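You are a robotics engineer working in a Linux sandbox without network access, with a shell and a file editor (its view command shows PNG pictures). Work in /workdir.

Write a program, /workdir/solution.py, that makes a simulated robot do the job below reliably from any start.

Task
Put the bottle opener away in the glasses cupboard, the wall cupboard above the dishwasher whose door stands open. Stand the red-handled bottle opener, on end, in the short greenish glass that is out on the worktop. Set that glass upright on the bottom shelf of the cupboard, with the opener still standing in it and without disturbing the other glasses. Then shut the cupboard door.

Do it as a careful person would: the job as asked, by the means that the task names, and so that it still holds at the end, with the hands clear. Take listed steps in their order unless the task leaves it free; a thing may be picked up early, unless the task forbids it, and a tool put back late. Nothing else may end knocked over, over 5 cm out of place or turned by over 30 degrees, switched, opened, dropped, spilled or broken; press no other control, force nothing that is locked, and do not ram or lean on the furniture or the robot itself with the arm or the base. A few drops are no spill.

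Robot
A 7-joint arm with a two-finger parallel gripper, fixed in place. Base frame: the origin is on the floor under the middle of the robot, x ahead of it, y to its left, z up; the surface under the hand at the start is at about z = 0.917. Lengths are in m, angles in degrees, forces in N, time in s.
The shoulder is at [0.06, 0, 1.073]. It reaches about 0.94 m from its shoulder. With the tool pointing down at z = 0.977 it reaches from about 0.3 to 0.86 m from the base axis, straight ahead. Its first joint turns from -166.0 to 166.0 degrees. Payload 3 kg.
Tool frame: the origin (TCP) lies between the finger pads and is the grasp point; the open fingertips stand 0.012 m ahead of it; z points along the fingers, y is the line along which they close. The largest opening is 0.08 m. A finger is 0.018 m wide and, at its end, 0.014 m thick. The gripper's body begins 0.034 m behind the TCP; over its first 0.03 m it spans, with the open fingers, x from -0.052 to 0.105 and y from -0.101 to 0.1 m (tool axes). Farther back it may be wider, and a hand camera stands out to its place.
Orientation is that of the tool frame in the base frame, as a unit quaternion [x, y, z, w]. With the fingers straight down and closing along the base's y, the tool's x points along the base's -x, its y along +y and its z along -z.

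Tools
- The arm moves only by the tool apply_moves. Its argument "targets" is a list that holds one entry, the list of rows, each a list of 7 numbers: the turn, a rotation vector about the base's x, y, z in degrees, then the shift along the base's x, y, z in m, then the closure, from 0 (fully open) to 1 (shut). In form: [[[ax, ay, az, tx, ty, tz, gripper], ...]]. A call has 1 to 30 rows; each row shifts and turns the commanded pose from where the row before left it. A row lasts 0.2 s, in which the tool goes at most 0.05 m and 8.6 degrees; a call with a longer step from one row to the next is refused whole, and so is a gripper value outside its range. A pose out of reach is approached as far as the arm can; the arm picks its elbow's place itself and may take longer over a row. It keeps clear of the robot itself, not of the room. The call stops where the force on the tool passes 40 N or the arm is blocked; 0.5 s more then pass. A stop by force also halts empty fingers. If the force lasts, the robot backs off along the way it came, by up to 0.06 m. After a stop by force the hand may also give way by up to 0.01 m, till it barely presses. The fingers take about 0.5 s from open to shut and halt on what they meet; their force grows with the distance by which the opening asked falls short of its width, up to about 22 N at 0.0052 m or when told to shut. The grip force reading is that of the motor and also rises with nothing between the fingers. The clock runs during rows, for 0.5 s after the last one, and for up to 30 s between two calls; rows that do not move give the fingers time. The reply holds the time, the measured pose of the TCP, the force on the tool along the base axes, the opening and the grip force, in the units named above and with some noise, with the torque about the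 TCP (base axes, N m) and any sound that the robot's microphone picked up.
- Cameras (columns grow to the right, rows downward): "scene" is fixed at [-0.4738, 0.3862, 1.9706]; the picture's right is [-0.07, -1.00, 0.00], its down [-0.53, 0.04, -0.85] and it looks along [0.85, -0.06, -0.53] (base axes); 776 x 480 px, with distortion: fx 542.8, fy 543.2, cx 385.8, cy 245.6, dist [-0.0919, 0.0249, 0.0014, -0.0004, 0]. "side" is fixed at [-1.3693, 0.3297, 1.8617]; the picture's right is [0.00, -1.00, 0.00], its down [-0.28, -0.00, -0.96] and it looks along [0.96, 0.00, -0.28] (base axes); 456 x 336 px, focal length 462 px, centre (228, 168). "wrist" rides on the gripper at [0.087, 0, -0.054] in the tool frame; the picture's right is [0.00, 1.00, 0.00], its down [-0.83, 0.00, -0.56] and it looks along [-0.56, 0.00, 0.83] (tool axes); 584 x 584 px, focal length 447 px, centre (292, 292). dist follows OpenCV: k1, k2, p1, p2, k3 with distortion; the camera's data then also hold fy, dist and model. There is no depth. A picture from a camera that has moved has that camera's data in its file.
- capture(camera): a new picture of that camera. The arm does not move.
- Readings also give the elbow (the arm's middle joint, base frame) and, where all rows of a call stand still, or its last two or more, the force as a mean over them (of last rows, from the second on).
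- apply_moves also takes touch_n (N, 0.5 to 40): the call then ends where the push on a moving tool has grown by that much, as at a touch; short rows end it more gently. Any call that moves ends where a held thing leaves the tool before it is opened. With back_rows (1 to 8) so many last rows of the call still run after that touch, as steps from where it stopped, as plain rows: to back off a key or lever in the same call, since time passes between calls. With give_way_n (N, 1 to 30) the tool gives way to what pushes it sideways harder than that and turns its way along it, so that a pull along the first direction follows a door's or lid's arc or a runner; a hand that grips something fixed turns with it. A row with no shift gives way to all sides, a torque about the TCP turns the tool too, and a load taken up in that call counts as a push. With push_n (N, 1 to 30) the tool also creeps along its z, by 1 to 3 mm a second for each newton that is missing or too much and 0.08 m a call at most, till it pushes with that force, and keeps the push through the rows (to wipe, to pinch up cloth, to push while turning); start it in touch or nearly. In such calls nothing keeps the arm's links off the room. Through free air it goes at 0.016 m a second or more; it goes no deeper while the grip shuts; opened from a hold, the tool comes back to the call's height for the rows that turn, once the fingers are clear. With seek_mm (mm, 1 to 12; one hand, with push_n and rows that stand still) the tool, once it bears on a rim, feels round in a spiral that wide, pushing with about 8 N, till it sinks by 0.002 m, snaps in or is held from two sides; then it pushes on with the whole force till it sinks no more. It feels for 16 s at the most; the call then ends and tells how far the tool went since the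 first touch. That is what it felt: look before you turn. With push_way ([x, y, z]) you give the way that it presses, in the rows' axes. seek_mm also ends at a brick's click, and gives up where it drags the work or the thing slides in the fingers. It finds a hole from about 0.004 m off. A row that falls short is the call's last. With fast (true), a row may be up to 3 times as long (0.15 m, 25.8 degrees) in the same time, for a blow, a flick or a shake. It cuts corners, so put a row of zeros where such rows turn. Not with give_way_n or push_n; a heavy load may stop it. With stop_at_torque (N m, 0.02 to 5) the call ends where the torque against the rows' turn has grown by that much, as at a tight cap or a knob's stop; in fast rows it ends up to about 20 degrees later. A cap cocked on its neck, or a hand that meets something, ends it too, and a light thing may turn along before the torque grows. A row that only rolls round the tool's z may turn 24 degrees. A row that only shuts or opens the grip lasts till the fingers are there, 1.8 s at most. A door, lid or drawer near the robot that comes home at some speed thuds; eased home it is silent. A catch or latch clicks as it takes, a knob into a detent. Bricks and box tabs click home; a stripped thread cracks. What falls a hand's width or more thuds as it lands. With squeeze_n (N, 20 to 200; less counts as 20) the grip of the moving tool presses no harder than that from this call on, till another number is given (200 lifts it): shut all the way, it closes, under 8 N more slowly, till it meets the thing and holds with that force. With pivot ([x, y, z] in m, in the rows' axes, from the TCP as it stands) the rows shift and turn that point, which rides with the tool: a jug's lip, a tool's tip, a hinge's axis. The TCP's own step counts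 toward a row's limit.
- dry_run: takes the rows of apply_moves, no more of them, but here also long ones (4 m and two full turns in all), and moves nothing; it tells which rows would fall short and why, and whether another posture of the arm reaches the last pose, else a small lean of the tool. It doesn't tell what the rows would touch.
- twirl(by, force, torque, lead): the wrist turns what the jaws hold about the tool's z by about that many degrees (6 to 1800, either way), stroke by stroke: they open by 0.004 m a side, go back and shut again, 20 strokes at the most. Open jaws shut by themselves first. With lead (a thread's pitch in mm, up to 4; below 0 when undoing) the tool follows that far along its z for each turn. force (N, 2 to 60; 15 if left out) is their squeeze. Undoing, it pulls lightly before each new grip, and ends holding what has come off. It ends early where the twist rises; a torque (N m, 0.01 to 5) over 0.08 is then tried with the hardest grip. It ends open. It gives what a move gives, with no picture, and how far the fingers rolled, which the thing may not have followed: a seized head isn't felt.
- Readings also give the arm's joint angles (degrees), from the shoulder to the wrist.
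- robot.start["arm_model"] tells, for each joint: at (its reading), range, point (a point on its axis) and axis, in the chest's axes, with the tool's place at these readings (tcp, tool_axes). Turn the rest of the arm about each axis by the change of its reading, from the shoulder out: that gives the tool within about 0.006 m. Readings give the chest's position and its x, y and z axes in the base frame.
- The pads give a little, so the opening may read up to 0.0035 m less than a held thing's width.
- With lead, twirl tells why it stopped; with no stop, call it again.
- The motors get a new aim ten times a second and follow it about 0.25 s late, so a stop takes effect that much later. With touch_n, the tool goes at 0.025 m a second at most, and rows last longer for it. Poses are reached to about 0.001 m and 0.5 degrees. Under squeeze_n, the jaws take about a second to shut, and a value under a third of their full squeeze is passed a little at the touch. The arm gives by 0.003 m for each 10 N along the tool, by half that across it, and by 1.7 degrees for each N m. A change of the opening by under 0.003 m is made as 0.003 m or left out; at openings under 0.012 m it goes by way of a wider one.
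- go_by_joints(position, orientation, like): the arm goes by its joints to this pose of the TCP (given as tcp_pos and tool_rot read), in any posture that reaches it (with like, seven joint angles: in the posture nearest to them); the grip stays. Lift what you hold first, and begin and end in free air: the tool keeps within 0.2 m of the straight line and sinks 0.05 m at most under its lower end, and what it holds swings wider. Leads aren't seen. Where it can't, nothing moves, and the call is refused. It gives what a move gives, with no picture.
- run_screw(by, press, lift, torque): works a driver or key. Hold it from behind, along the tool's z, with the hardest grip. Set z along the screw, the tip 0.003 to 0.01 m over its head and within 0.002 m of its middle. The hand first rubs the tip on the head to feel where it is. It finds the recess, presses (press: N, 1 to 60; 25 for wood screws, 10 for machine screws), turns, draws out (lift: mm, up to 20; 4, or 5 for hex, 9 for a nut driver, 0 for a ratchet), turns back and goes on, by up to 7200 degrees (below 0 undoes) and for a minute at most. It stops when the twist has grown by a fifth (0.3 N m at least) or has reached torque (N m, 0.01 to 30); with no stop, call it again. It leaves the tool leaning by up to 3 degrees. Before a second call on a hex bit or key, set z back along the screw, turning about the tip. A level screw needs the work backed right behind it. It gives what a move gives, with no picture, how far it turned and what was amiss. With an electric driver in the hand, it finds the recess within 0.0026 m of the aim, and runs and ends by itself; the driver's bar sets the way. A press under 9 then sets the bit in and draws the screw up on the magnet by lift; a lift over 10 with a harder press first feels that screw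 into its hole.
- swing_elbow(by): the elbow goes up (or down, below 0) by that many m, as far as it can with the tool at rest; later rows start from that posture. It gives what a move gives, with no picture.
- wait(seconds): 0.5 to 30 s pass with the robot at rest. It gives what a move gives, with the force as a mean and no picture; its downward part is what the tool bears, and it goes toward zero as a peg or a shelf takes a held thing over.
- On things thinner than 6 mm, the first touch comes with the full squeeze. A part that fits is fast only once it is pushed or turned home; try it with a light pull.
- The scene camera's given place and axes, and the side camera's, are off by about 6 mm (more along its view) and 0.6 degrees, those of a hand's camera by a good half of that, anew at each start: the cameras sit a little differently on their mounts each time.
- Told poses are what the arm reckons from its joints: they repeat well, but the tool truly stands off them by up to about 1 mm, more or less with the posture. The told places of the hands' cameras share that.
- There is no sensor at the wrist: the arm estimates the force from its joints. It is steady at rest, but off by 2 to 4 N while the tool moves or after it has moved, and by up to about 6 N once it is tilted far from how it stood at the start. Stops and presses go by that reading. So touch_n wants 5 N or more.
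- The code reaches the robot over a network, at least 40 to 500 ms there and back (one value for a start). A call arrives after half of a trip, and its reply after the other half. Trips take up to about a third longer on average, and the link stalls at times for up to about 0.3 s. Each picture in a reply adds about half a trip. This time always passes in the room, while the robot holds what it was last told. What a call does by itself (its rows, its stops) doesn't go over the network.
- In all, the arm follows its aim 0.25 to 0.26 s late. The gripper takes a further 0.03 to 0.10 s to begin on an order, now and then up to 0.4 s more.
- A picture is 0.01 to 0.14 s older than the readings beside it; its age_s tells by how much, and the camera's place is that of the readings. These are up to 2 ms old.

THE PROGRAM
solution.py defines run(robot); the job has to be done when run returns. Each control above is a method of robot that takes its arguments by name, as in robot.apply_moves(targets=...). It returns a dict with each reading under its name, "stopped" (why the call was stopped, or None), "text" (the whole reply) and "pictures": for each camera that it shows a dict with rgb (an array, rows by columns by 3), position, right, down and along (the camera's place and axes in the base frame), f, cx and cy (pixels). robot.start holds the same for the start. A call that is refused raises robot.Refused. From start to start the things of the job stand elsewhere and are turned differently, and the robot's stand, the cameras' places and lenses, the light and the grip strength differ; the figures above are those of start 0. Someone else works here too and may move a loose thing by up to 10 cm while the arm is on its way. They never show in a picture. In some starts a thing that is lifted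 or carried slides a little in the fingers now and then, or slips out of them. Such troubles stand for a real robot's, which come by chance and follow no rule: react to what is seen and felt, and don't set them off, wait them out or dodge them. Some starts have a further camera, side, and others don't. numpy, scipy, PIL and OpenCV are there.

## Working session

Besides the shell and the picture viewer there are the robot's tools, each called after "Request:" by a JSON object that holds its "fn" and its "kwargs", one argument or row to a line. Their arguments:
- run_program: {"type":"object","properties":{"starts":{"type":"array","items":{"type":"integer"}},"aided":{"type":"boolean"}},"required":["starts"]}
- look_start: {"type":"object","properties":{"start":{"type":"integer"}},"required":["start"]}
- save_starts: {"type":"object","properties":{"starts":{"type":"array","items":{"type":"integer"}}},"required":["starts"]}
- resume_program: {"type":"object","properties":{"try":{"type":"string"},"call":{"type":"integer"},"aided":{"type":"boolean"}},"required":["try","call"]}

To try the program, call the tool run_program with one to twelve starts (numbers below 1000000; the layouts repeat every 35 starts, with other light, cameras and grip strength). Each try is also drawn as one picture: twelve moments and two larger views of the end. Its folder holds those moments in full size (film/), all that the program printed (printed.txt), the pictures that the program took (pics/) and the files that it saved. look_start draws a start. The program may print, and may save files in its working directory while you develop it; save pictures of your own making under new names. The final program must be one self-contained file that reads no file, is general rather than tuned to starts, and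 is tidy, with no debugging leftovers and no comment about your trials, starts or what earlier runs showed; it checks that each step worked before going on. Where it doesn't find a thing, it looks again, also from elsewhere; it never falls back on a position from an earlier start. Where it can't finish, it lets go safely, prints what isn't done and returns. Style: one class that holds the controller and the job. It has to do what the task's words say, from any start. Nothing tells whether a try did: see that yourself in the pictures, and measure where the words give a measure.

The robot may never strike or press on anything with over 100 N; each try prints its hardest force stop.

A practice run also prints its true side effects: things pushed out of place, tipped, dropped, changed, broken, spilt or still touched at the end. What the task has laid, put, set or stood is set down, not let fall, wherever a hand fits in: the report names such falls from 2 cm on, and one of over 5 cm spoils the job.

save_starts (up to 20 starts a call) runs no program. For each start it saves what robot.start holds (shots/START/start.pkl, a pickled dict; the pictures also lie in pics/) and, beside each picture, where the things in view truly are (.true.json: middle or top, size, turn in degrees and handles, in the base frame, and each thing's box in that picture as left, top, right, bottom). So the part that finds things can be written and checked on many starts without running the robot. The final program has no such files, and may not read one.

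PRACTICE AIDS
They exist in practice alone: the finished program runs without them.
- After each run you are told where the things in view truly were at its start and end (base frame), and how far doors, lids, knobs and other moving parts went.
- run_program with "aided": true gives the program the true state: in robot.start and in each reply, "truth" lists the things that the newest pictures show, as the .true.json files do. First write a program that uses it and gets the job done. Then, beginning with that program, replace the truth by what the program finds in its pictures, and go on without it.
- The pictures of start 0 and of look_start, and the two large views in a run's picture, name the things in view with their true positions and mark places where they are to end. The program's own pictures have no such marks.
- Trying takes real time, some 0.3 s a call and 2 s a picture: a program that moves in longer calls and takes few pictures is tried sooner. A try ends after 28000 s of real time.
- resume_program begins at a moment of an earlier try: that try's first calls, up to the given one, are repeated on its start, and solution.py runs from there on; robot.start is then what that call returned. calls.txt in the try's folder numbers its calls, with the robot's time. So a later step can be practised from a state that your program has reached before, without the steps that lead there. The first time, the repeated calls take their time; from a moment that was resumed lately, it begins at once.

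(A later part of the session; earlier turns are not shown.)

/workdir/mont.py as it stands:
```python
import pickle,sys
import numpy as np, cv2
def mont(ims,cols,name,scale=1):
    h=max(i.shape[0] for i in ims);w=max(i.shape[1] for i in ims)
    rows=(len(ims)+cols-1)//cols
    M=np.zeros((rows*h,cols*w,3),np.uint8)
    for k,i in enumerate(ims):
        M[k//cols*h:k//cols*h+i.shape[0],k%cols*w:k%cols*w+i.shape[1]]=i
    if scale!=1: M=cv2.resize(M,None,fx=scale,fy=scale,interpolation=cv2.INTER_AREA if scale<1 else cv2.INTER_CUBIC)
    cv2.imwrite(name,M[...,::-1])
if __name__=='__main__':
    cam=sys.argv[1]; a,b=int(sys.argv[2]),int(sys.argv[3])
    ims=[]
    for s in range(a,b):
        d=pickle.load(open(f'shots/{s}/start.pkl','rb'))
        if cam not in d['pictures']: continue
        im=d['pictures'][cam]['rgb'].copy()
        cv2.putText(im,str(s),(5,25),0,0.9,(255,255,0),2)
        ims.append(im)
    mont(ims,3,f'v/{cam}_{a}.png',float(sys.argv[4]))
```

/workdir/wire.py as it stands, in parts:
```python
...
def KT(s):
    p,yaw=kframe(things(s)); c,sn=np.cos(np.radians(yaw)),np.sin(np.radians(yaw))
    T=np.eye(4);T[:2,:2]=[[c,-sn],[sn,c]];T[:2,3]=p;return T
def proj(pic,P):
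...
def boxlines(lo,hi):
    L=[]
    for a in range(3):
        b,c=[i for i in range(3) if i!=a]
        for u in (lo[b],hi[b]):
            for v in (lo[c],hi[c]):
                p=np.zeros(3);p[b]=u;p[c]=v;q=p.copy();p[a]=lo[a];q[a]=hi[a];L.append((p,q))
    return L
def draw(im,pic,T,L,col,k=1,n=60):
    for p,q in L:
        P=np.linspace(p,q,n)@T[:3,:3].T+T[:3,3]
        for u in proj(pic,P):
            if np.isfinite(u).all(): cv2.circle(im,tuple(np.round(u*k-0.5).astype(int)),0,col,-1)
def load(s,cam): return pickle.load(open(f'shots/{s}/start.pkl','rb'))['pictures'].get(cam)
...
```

View /workdir/v/a.png

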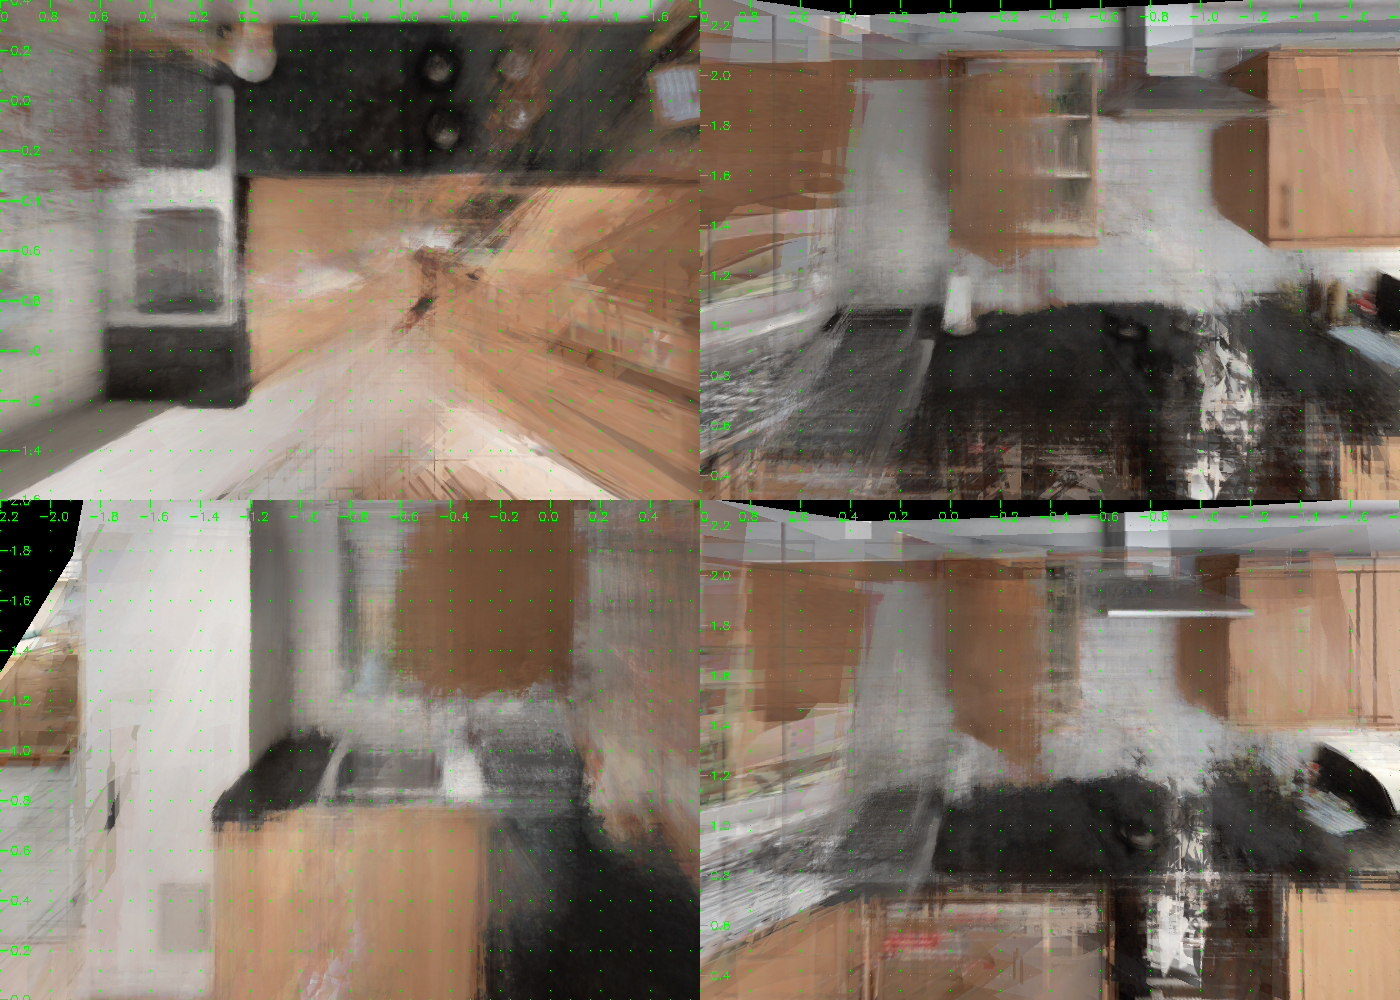

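```bash
cd /workdir; mkdir -p src
cat > src/10_model.py <<'E'
"""Stand the bottle opener in the green glass, put the glass in the cupboard, shut the door.

Places are in the kitchen frame: its origin is on the floor under the cupboard door's hinge,
x points into the wall, y to the left and z up. Where that frame lies is found from the pictures.
Lengths are in m and angles in degrees.
"""
from itertools import product

import cv2
import numpy as np
from scipy.spatial.transform import Rotation

UP = np.array([0.0, 0.0, 1.0])

# The arm: modified Denavit-Hartenberg rows (a, d, alpha), and how its readings map to them.
SHOULDER = (0.06, 0.0, 1.073)
LINKS = ((0, 0, 0), (0, 0, -90), (0, 0.316, 90), (0.0825, 0, 90),
         (-0.0825, 0.384, -90), (0, 0, 90), (0.088, 0.207, 90))
JOINT_SIGN = np.array([1, 1, 1, -1, 1, -1, 1])
JOINT_ZERO = np.array([0, 0, 0, 0, 0, 180, 180])
JOINT_WEIGHT = np.array([1.0, 1.0, 1.0, 1.0, 0.7, 0.7, 0.5])

# Balls (x, y, z, radius) that cover each link in its own frame; the last is the tool frame.
LINK_BALLS = (
    [(0, 0, -0.25, 0.09), (0, 0, -0.15, 0.065), (0, 0, -0.05, 0.065), (0, -0.075, 0, 0.06)],
    [(0, 0, 0.075, 0.06), (0, -0.07, 0.03, 0.062), (0, -0.13, 0, 0.06), (0, -0.19, 0, 0.06)],
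    [(0, 0, -0.07, 0.06), (0.04, 0.025, -0.035, 0.06), (0.0825, 0.06, 0, 0.06)],
    [(0, 0, 0.06, 0.06), (0, 0, 0, 0.058), (-0.04, 0.04, 0.025, 0.06), (-0.0825, 0.09, 0, 0.06)],
    [(0, 0, -0.23, 0.06), (0, 0.03, -0.175, 0.056), (0, 0.07, -0.12, 0.044),
     (0, 0.085, -0.065, 0.044), (0, 0.085, 0, 0.054), (0, 0.04, 0, 0.052)],
    [(0, 0, 0.01, 0.052), (0.045, 0.005, 0.01, 0.054), (0.088, 0.045, 0, 0.048),
     (0.088, -0.01, 0, 0.048)],
    [(0, 0, -0.14, 0.048), (0, 0, -0.112, 0.046), (0, 0.07, -0.108, 0.018)]
    + [(x, y, -0.122, 0.024) for x in (-0.018, 0.018) for y in (-0.05, -0.075)]
    + [(0, y, -0.054, 0.022) for y in np.linspace(-0.082, 0.082, 7)]
    + [(0, y, -0.082, 0.03) for y in np.linspace(-0.075, 0.075, 5)]
    + [(-0.036, 0, -0.056, 0.02), (-0.036, 0, -0.076, 0.02)]
    + [(0.06, 0, -0.076, 0.012), (0.092, 0, -0.06, 0.02)],
)
FINGERTIP = 0.012
CAMERA_PLACE = (0.087, 0.0, -0.054)
CAMERA_TILT = 34.2

# The kitchen's furniture as boxes (x0, x1, y0, y1, z0, z1) with the look of their surface.
WORKTOP, SHELF = 0.91, 1.364
SHELF_FRONT, SHELF_RIGHT = 0.011, -0.568
DOOR_WIDTH, DOOR_FACE, DOOR_BOTTOM = 0.584, -0.009, 1.347
DARK, WOOD, PALE, MIXED = range(4)
FURNITURE = (
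    ((-0.305, 0.3, -2.2, 0.06, 0.87, WORKTOP), DARK),        # worktop
    ((-0.32, 0.3, -2.2, 0.6, 0.0, 0.87), MIXED),             # oven and dishwasher
    ((-0.21, 0.22, -1.16, -0.655, WORKTOP, 0.962), DARK),    # pan supports
    ((-1.2, -0.3, 0.03, 0.6, 0.12, 0.87), WOOD),             # sink unit
    ((-1.21, -0.3, 0.005, 0.06, 0.87, WORKTOP), DARK),       # worktop round the sink
    ((-1.21, -0.9, 0.06, 0.6, 0.87, WORKTOP), DARK),
    ((-0.9, 0.3, 0.06, 0.6, 0.87, 0.915), MIXED),            # sink
    ((-0.3, 0.14, 0.1, 0.52, WORKTOP, 1.05), MIXED),         # dish rack
    ((0.3, 0.5, -2.2, 0.8, 0.0, 2.6), PALE),                 # tiled wall
    ((-1.21, 0.3, 0.6, 0.8, 0.0, 2.6), PALE),                # window wall
    ((-1.85, -1.21, 0.27, 0.8, 0.0, 2.6), PALE),             # pillar
    ((-0.186, 0.3, -1.21, -0.625, 1.83, 1.9), MIXED),        # cooker hood
    ((-0.01, 0.3, -2.4, -1.28, 1.315, 2.1), WOOD),           # next wall cupboard
    ((-0.019, 0.3, -0.595, 0.012, 1.315, 1.346), WOOD),      # pelmet
    ((SHELF_FRONT, 0.3, SHELF_RIGHT, -0.015, 1.346, SHELF), PALE),  # bottom shelf
    ((0.032, 0.3, SHELF_RIGHT, -0.015, 1.582, 2.064), PALE),  # shelves above it
    ((0.283, 0.3, SHELF_RIGHT, -0.015, SHELF, 1.582), PALE),  # back panel
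    ((SHELF_FRONT, 0.3, -0.587, SHELF_RIGHT, 1.346, 2.064), WOOD),  # side panels
    ((SHELF_FRONT, 0.3, -0.015, 0.004, 1.346, 2.064), WOOD),
    ((0.013, 0.3, SHELF_RIGHT, -0.567, SHELF, 2.064), PALE),  # their linings
    ((0.013, 0.3, -0.016, -0.015, SHELF, 2.064), PALE),
)
DOOR_PARTS = (
    ((DOOR_FACE, 0.009, -DOOR_WIDTH, 0.0, DOOR_BOTTOM, 2.063), WOOD),
    ((-0.044, DOOR_FACE, -0.537, -0.523, 1.38, 1.58), MIXED),  # handle
)
KITCHEN_ROLL = ((0.127, -0.018), 0.075, WORKTOP, 1.2)
ROBOT_STAND = (  # in the base frame
    ((-0.2, -0.12, 0.13, 0.21, 0.7, 1.55), MIXED),
    ((-0.23, -0.04, 0.1, 0.26, 1.49, 1.64), MIXED),
    ((-0.23, 0.17, -0.17, 0.22, 0.0, 0.745), MIXED),
)

# The things of the job.
GLASS_RADIUS, GLASS_HEIGHT, GLASS_FLOOR = 0.035, 0.08, 0.012
TUMBLER_RADIUS, TUMBLER_HEIGHT = 0.035, 0.095
HANDLE_RADIUS = 0.011
OPENER_TIP, OPENER_BUTT = 0.098, 0.042  # from the middle of its handle


def unit(v):
    return v / (np.linalg.norm(v, axis=-1, keepdims=True) + 1e-12)


def heading(azimuth):
    a = np.radians(azimuth)
    return np.stack([np.cos(a), np.sin(a), np.zeros_like(a)], -1)


def azimuth_of(v):
    return np.degrees(np.arctan2(v[..., 1], v[..., 0]))


def wrap(angle):
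    return (angle + 180) % 360 - 180


def grid(*values):
    """Every combination of the values, as one array for each of them."""
    return np.array(list(product(*values)), float).T


def flat_pose(x, y, yaw):
    pose = np.eye(4)
    pose[:3, 0], pose[:3, 1], pose[:2, 3] = heading(yaw), heading(yaw + 90), (x, y)
    return pose


def apply(pose, points):
    return np.asarray(points, float) @ pose[:3, :3].T + pose[:3, 3]


def shifted(poses, shift):
    poses = np.array(poses)
    poses[..., :3, 3] += shift
    return poses


def aim(point, azimuth, pitch, roll=0.0):
    """Tool poses that point along an azimuth, pitched down, with the camera on the upper side.

    The roll turns them about the level line of that azimuth.
    """
    azimuth, pitch, roll = np.broadcast_arrays(azimuth, np.radians(pitch), np.radians(roll))
    ahead, left = heading(azimuth), heading(azimuth + 90)
    up = np.cos(roll)[..., None] * UP + np.sin(roll)[..., None] * left
    c, s = np.cos(pitch)[..., None], np.sin(pitch)[..., None]
    x, z = s * ahead + c * up, c * ahead - s * up
    poses = np.tile(np.eye(4), azimuth.shape + (1, 1))
    poses[..., :3, :] = np.stack([x, np.cross(z, x), z, np.broadcast_to(point, x.shape)], -1)
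    return poses


def turn_between(a, b):
    """Rotation vectors (radians) that turn the axes of poses a into those of b."""
    m = b[..., :3, :3] @ np.swapaxes(a[..., :3, :3], -1, -2)
    v = np.stack([m[..., 2, 1] - m[..., 1, 2], m[..., 0, 2] - m[..., 2, 0],
                  m[..., 1, 0] - m[..., 0, 1]], -1)
    angle = np.arctan2(np.linalg.norm(v, axis=-1), np.trace(m, axis1=-2, axis2=-1) - 1)
    return unit(v) * angle[..., None]


def link_frames(base, postures):
    """The frames of all links, shaped (postures, links, 4, 4); the last is the tool's."""
    angles = np.radians(np.atleast_2d(postures) * JOINT_SIGN + JOINT_ZERO)
    frame, frames = base @ shifted(np.eye(4), SHOULDER), []
    for (a, d, alpha), angle in zip(LINKS, angles.T):
        c, s = np.cos(angle), np.sin(angle)
        ca, sa = np.cos(np.radians(alpha)), np.sin(np.radians(alpha))
        step = np.tile([[0, 0, 0, a], [0, 0, -sa, -d * sa], [0, 0, ca, d * ca], [0, 0, 0, 1.0]],
                       (len(angle), 1, 1))
        step[:, 0, 0], step[:, 1, 0], step[:, 2, 0] = c, s * ca, s * sa
        step[:, 0, 1], step[:, 1, 1], step[:, 2, 1] = -s, c * ca, c * sa
        frame = frame @ step
        frames.append(frame)
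    return np.stack(frames, 1)


def place_balls(frames, balls):
    """Middles (postures, balls, 3) and radii of the balls that ride on the given frames."""
    balls = [np.reshape(group, (-1, 4)) for group in balls]
    middles = [group[:, :3] @ np.swapaxes(frames[:, i, :3, :3], 1, 2) + frames[:, i, None, :3, 3]
               for i, group in enumerate(balls)]
    return np.concatenate(middles, 1).astype(np.float32), np.concatenate(balls)[:, 3]


def boxes(parts, pose=np.eye(4)):
    """Solids as rows: middle (3), half size (3), rounding of the upright edges, yaw, look."""
    rows = []
    for bounds, look in parts:
        low, high = np.reshape(bounds, (3, 2)).T
        rows.append([*apply(pose, (low + high) / 2), *(high - low) / 2, 0,
                     azimuth_of(pose[:3, 0]), look])
    return rows


def cylinder(middle, radius, bottom, top):
    return [middle[0], middle[1], (bottom + top) / 2, 0, 0, (top - bottom) / 2, radius, 0, MIXED]


def door_pose(angle):
    return flat_pose(0, 0, -angle)


def in_solid_axes(vectors, solids):
    """Components of vectors (..., solids, 3) along the solids' own axes."""
    c, s = np.float32(heading(solids[:, 7]).T[:2])
    x, y, z = np.moveaxis(vectors, -1, 0)
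    return c * x + s * y, c * y - s * x, z


def distance_to(points, solids):
    """Signed distance from each point to the nearest solid."""
    solids = np.array(solids, np.float32)
    local = in_solid_axes(points[..., None, :] - solids[:, :3], solids)
    x, y, z = (np.abs(v) - half for v, half in zip(local, solids[:, 3:6].T))

    def corner(u, v):
        outside = np.sqrt(np.maximum(u, 0) ** 2 + np.maximum(v, 0) ** 2)
        return outside + np.minimum(np.maximum(u, v), 0)

    return corner(corner(x, y) - solids[:, 6], z).min(-1)


def first_hit(origin, rays, solids):
    """How far each ray runs, and the look of the solid that it meets."""
    solids = np.array(solids, np.float32)
    half = solids[:, 3:6] + solids[:, 6:7] * np.float32([1, 1, 0])
    starts = in_solid_axes(np.float32(origin) - solids[:, :3], solids)
    ways = in_solid_axes(np.float32(rays)[:, None], solids)
    enter, leave = np.float32(0), np.float32(99)
    for start, way, size in zip(starts, ways, half.T):
        pace = 1 / (way + np.float32(1e-9))
        middle, span = -start * pace, size * np.abs(pace)
        enter, leave = np.maximum(enter, middle - span), np.minimum(leave, middle + span)
    reach = np.where((enter < leave) & (enter > 0), enter, np.inf)
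    nearest = reach.min(1)
    return nearest, np.where(np.isfinite(nearest), solids[reach.argmin(1), 8], MIXED).astype(int)
E
python3 - <<'E'
from wire import *
exec(open('src/10_model.py').read())
ims=[]
for s,cam,box,k in [(6,'scene',(420,120,680,380),2.4),(1,'scene',(0,230,280,480),2.2),(4,'scene',(360,120,776,480),1.5),(7,'scene',(100,100,480,480),1.6),(7,'side',(0,60,290,336),2.1),(13,'scene',(400,100,776,480),1.6)]:
    d=pickle.load(open(f'shots/{s}/start.pkl','rb'));pic=d['pictures'][cam]
    im=cv2.resize((255*(pic['rgb']/255.)**0.75).astype('uint8'),None,fx=k,fy=k,interpolation=cv2.INTER_CUBIC)
    C,R=place_balls(link_frames(np.eye(4),d['joint angles']),LINK_BALLS)
    m=np.zeros(im.shape[:2],'uint8')
    for c,r in zip(C[0],R):
        v=unit(c-pic['position']);a=unit(np.cross(v,UP));b=np.cross(v,a);t=np.linspace(0,6.283,30)[:,None]
        uv=proj(pic,c+r*(a*np.cos(t)+b*np.sin(t)))
        if np.isfinite(uv).all(): cv2.fillPoly(m,[np.int32(uv*k)],255)
    im[cv2.morphologyEx(m,cv2.MORPH_GRADIENT,np.ones((2,2)))>0]=(0,255,0)
    for bb,_ in ROBOT_STAND: draw(im,pic,np.eye(4),boxlines(bb[::2],bb[1::2]),(255,0,0),k,100)
    x0,y0,x1,y1=[int(v*k) for v in box];ims.append(im[y0:y1,x0:x1])
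mont(ims,3,'v/a.png')
E
```

```text
(no output)
```

View /workdir/v/a.png

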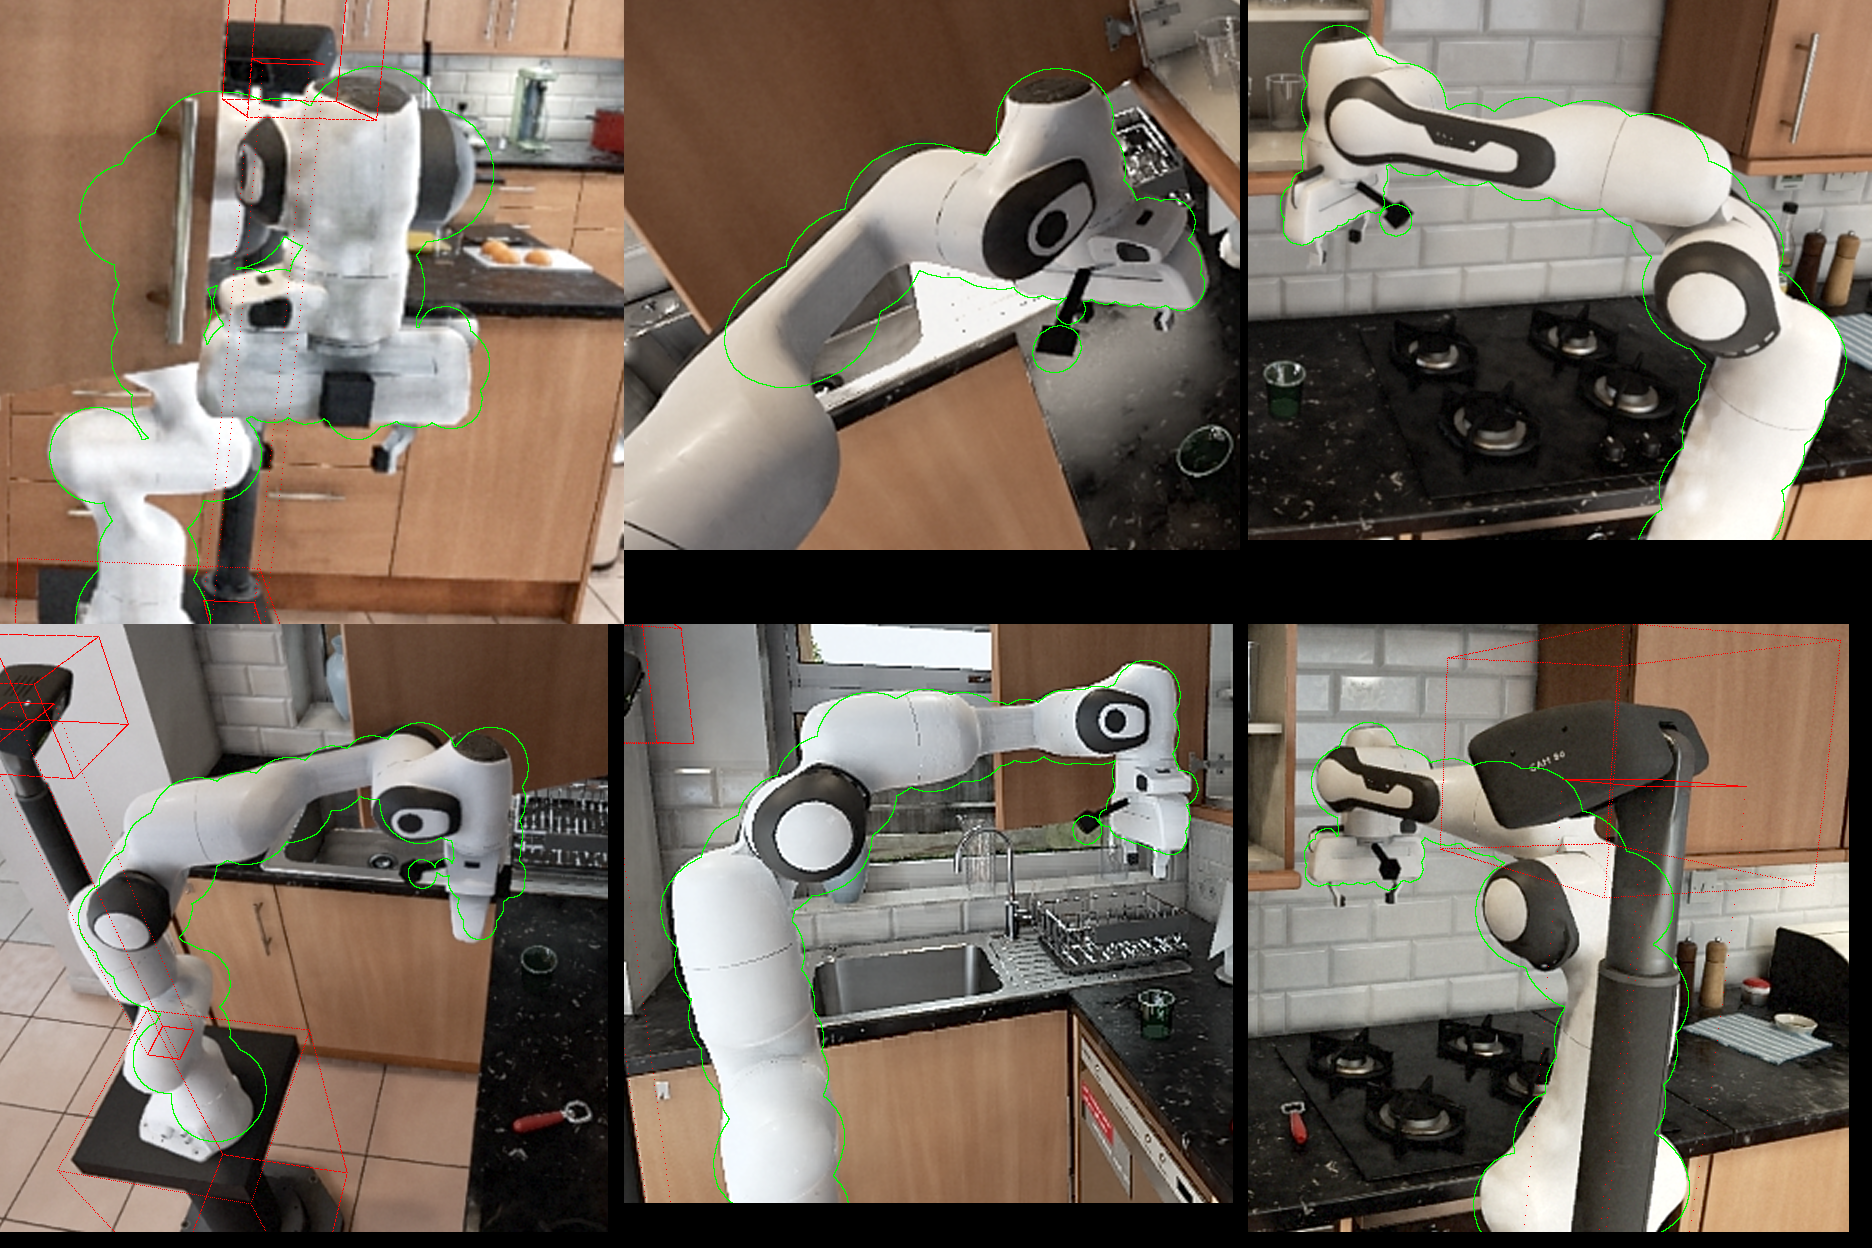

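```bash
cd /workdir; sed -i 's/((-0.2, -0.12, 0.13, 0.21, 0.7, 1.55), MIXED)/((-0.195, -0.115, 0.125, 0.205, 0.7, 1.55), MIXED)/' src/10_model.py
cat > src/20_view.py <<'E'


def camera_pose(picture):
    pose = np.eye(4)
    pose[:3] = np.stack([picture[k] for k in ("right", "down", "along", "position")], 1)
    return pose


def lens(picture):
    matrix = np.array([[picture["f"], 0, picture["cx"] - 0.5],
                       [0, picture.get("fy", picture["f"]), picture["cy"] - 0.5], [0, 0, 1]])
    return matrix, np.array(picture.get("dist", np.zeros(5)), float)


def pixel_rays(picture, pixels):
    """Unit rays through pixels, in the camera's own axes."""
    flat = cv2.undistortPoints(np.float64(pixels)[:, None], *lens(picture))[:, 0]
    return unit(np.c_[flat, np.ones(len(flat))])


def project(picture, points):
    """Where points appear in a picture of the hand camera; far outside it if behind the lens."""
    pose = camera_pose(picture)
    local = (points - pose[:3, 3]) @ pose[:3, :3]
    pixels = local @ lens(picture)[0].T
    ahead = local[..., 2:] > 0.01
    return np.where(ahead, pixels[..., :2] / np.maximum(local[..., 2:], 0.01), -1e3)


def sample(image, pixels, outside=0.0):
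    """The image's values at an array of pixels, which is shaped (rows, columns, 2)."""
    return cv2.remap(np.float32(image), np.float32(pixels), None, cv2.INTER_LINEAR,
                     borderMode=cv2.BORDER_CONSTANT, borderValue=(outside,) * 3)


def ramp(value, low, high):
    return np.clip((value - low) / (high - low), 0, 1)


def smooth(picture, sigma):
    return cv2.GaussianBlur(np.float32(picture["rgb"]), (0, 0), sigma)


def warmth(rgb):
    return (rgb[..., 0] - rgb[..., 2]) / (rgb.sum(-1) + 45)


def surface_looks(picture, sigma):
    """For each pixel, how much it looks DARK, like WOOD and PALE."""
    rgb = smooth(picture, sigma)
    grey, warm = rgb.mean(-1), warmth(rgb)
    wood = ramp(warm - np.percentile(warm[grey > 60], 10), 0.09, 0.16)
    white = np.percentile(grey, 97) + 60
    dark = (1 - wood) * ramp(grey / white, 0.28, 0.16)
    return np.stack([dark, wood, 1 - wood - dark], -1)


def climb(score, start, steps, halvings):
    """Pattern search for the greatest score; returns the place and its score."""
    best, steps = np.array(start, float), np.array(steps, float)
    moves = np.unique(grid(*[(-1, 0, 1)] * len(best)).T * (steps > 0), axis=0)
    moves = moves[np.abs(moves).sum(1) > 0]
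    top = score(best)
    for _ in range(halvings):
        for _ in range(8):
            tries = best + moves * steps
            scores = [score(place) for place in tries]
            if max(scores) <= top:
                break
            best, top = tries[np.argmax(scores)], max(scores)
        steps /= 2
    return best, top


def ray_evidence(picture, arm_balls, count):
    """About so many rays of a picture (base frame) that miss the robot, and what they show."""
    rows, columns = picture["rgb"].shape[:2]
    stride = np.sqrt(rows * columns / count)
    pixels = grid(np.arange(stride / 2, columns, stride), np.arange(stride / 2, rows, stride)).T
    pose = camera_pose(picture)
    origin, rays = pose[:3, 3], pixel_rays(picture, pixels) @ pose[:3, :3].T
    offsets, radii = arm_balls[0] - origin, arm_balls[1]
    along = rays @ offsets.T
    distance = np.linalg.norm(offsets, axis=1)
    on_arm = (along > 0) & (distance ** 2 - along ** 2 < radii ** 2) & (distance > 2 * radii)
    free = ~on_arm.any(1) & np.isinf(first_hit(origin, rays, boxes(ROBOT_STAND))[0])
    looks = sample(surface_looks(picture, stride / 4), pixels[None, free])[0]
    return origin, rays[free], np.c_[looks - 0.2 - looks.mean(0) / 2, np.zeros(len(looks))]


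def agreement(evidence, x, y, yaw, door):
    """How well the furniture explains the rays, with the base and the door standing so."""
    base = flat_pose(x, y, yaw)
    solids = boxes(DOOR_PARTS, door_pose(door)) + FURNITURE_SOLIDS
    total = 0.0
    for origin, rays, looks in evidence:
        seen = first_hit(apply(base, origin), rays @ base[:3, :3].T, solids)[1]
        total += looks[np.arange(len(seen)), seen].sum()
    return total / sum(len(rays) for _, rays, _ in evidence)


def fit_kitchen(shots):
    """The base's x, y and yaw in the kitchen and the door's angle, and how well they fit.

    Each shot is a picture in the base frame with the balls of the arm at that time.
    """
    coarse, fine = ([ray_evidence(*shot, count) for shot in shots] for count in (300, 2500))
    stands = grid(np.arange(-1.05, -0.4, 0.1), np.arange(-1.4, -0.15, 0.1),
                  np.arange(-180, 180, 12), [60]).T
    best = stands[np.argsort([-agreement(coarse, *stand) for stand in stands])[:10]]
    rough = [climb(lambda v: agreement(coarse, *v), stand, (0.05, 0.05, 5, 0), 2)
             for stand in best]
    place = max(rough, key=lambda found: agreement(fine, *found[0]))[0]
    place[3] = max(range(0, 106, 5), key=lambda door: agreement(fine, *place[:3], door))
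    return climb(lambda v: agreement(fine, *v), place, (0.02, 0.02, 1.5, 3), 3)


FURNITURE_SOLIDS = boxes(FURNITURE) + [cylinder(*KITCHEN_ROLL)]
E
cat > t_loc.py <<'E'
from wire import *
import time
for f in ['10_model','20_view']: exec(open(f'src/{f}.py').read())
np.set_printoptions(precision=3,suppress=True,floatmode='fixed',sign=' ')
noside='noside' in sys.argv
for s in range(int(sys.argv[1]),int(sys.argv[2])):
    d=pickle.load(open(f'shots/{s}/start.pkl','rb'))
    fing=[(0,y*(0.04+dy),z,r) for y in(-1,1) for dy,z,r in((.008,.003,.012),(.014,-.02,.015))]
    C,R=place_balls(link_frames(np.eye(4),d['joint angles']),LINK_BALLS[:6]+(LINK_BALLS[6]+fing,))
    t=time.time()
    v,sc=fit_kitchen([(p,(C[0],R)) for c,p in d['pictures'].items() if not(noside and c=='side')])
    B=np.linalg.inv(KT(s));E=flat_pose(*v[:3])@KT(s)
    print(s,'err at shelf',(apply(E,[0,-.45,0])-[0,-.45,0])[:2],'yaw %.1f door %.1f score %.2f t %.1f'%(azimuth_of(E[:3,0]),v[3],sc,time.time()-t),flush=True)
E
export OMP_NUM_THREADS=1 OPENBLAS_NUM_THREADS=1; python3 t_loc.py 0 20 noside > /tmp/a.txt & python3 t_loc.py 20 40 noside > /tmp/b.txt; wait; cat /tmp/a.txt /tmp/b.txt
```

```text
0 err at shelf [-0.009 -0.003] yaw -0.6 door 62.2 score 0.48 t 2.3
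1 err at shelf [-0.030  0.000] yaw -3.7 door 61.5 score 0.28 t 2.6
2 err at shelf [-0.013 -0.004] yaw 0.4 door 60.8 score 0.42 t 2.6
3 err at shelf [-0.016 -0.001] yaw -1.0 door 63.0 score 0.41 t 2.3
4 err at shelf [-0.008  0.003] yaw -0.5 door 62.2 score 0.36 t 2.6
5 err at shelf [-0.015 -0.002] yaw -0.6 door 60.0 score 0.37 t 2.4
6 err at shelf [-0.037  0.011] yaw 3.6 door 66.8 score 0.26 t 2.7
7 err at shelf [-0.015 -0.001] yaw -3.5 door 70.8 score 0.32 t 2.3
8 err at shelf [-0.025 -0.002] yaw -2.9 door 65.0 score 0.28 t 2.9
9 err at shelf [-0.005 -0.015] yaw -2.4 door 82.8 score 0.42 t 2.5
10 err at shelf [-0.023 -0.009] yaw -1.4 door 62.2 score 0.38 t 2.5
11 err at shelf [-0.023 -0.008] yaw -1.7 door 65.0 score 0.39 t 2.2
12 err at shelf [-0.017 -0.014] yaw -1.5 door 63.5 score 0.44 t 2.3
13 err at shelf [-0.021 -0.004] yaw 0.8 door 60.0 score 0.44 t 2.7
14 err at shelf [-0.015 -0.004] yaw -0.6 door 66.5 score 0.42 t 2.4
15 err at shelf [-0.025 -0.015] yaw -1.7 door 64.5 score 0.38 t 2.9
16 err at shelf [-0.004 -0.011] yaw 0.6 door 58.8 score 0.36 t 2.4
17 err at shelf [-0.020 -0.008] yaw -0.6 door 63.5 score 0.37 t 2.4
18 err at shelf [-0.016 -0.011] yaw -0.4 door 55.8 score 0.34 t 2.3
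19 err at shelf [-0.014 -0.000] yaw 1.2 door 60.8 score 0.45 t 2.3
20 err at shelf [-0.022 -0.024] yaw -1.1 door 71.8 score 0.36 t 2.8
21 err at shelf [-0.016  0.000] yaw -0.2 door 71.5 score 0.38 t 2.2
22 err at shelf [-0.017 -0.004] yaw -1.1 door 64.5 score 0.30 t 2.8
23 err at shelf [-0.011 -0.030] yaw -0.2 door 75.8 score 0.36 t 2.5
24 err at shelf [-0.020  0.013] yaw 2.3 door 63.0 score 0.40 t 2.8
25 err at shelf [-0.027 -0.002] yaw -0.0 door 62.2 score 0.29 t 2.7
26 err at shelf [-0.026 -0.002] yaw -0.9 door 64.5 score 0.43 t 2.6
27 err at shelf [-0.017 -0.000] yaw 0.1 door 66.0 score 0.44 t 2.8
28 err at shelf [-0.008 -0.016] yaw 0.1 door 60.0 score 0.37 t 2.9
29 err at shelf [-0.011 -0.004] yaw -0.2 door 61.5 score 0.38 t 2.7
30 err at shelf [-0.019 -0.008] yaw -1.0 door 69.2 score 0.36 t 2.5
31 err at shelf [-0.016 -0.011] yaw -0.2 door 63.5 score 0.40 t 2.4
32 err at shelf [-0.024 -0.012] yaw 0.5 door 57.0 score 0.43 t 2.6
33 err at shelf [-0.019  0.005] yaw 1.1 door 57.8 score 0.43 t 2.3
34 err at shelf [-0.014 -0.006] yaw -1.6 door 60.0 score 0.35 t 2.6
35 err at shelf [-0.012  0.008] yaw 0.0 door 62.2 score 0.46 t 2.5
36 err at shelf [-0.018  0.006] yaw -0.6 door 63.0 score 0.38 t 2.5
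37 err at shelf [-0.026  0.016] yaw -0.2 door 61.5 score 0.43 t 2.3
38 err at shelf [-0.011 -0.006] yaw -1.4 door 64.8 score 0.38 t 2.7
39 err at shelf [-0.022  0.002] yaw -0.6 door 63.0 score 0.37 t 2.6
```

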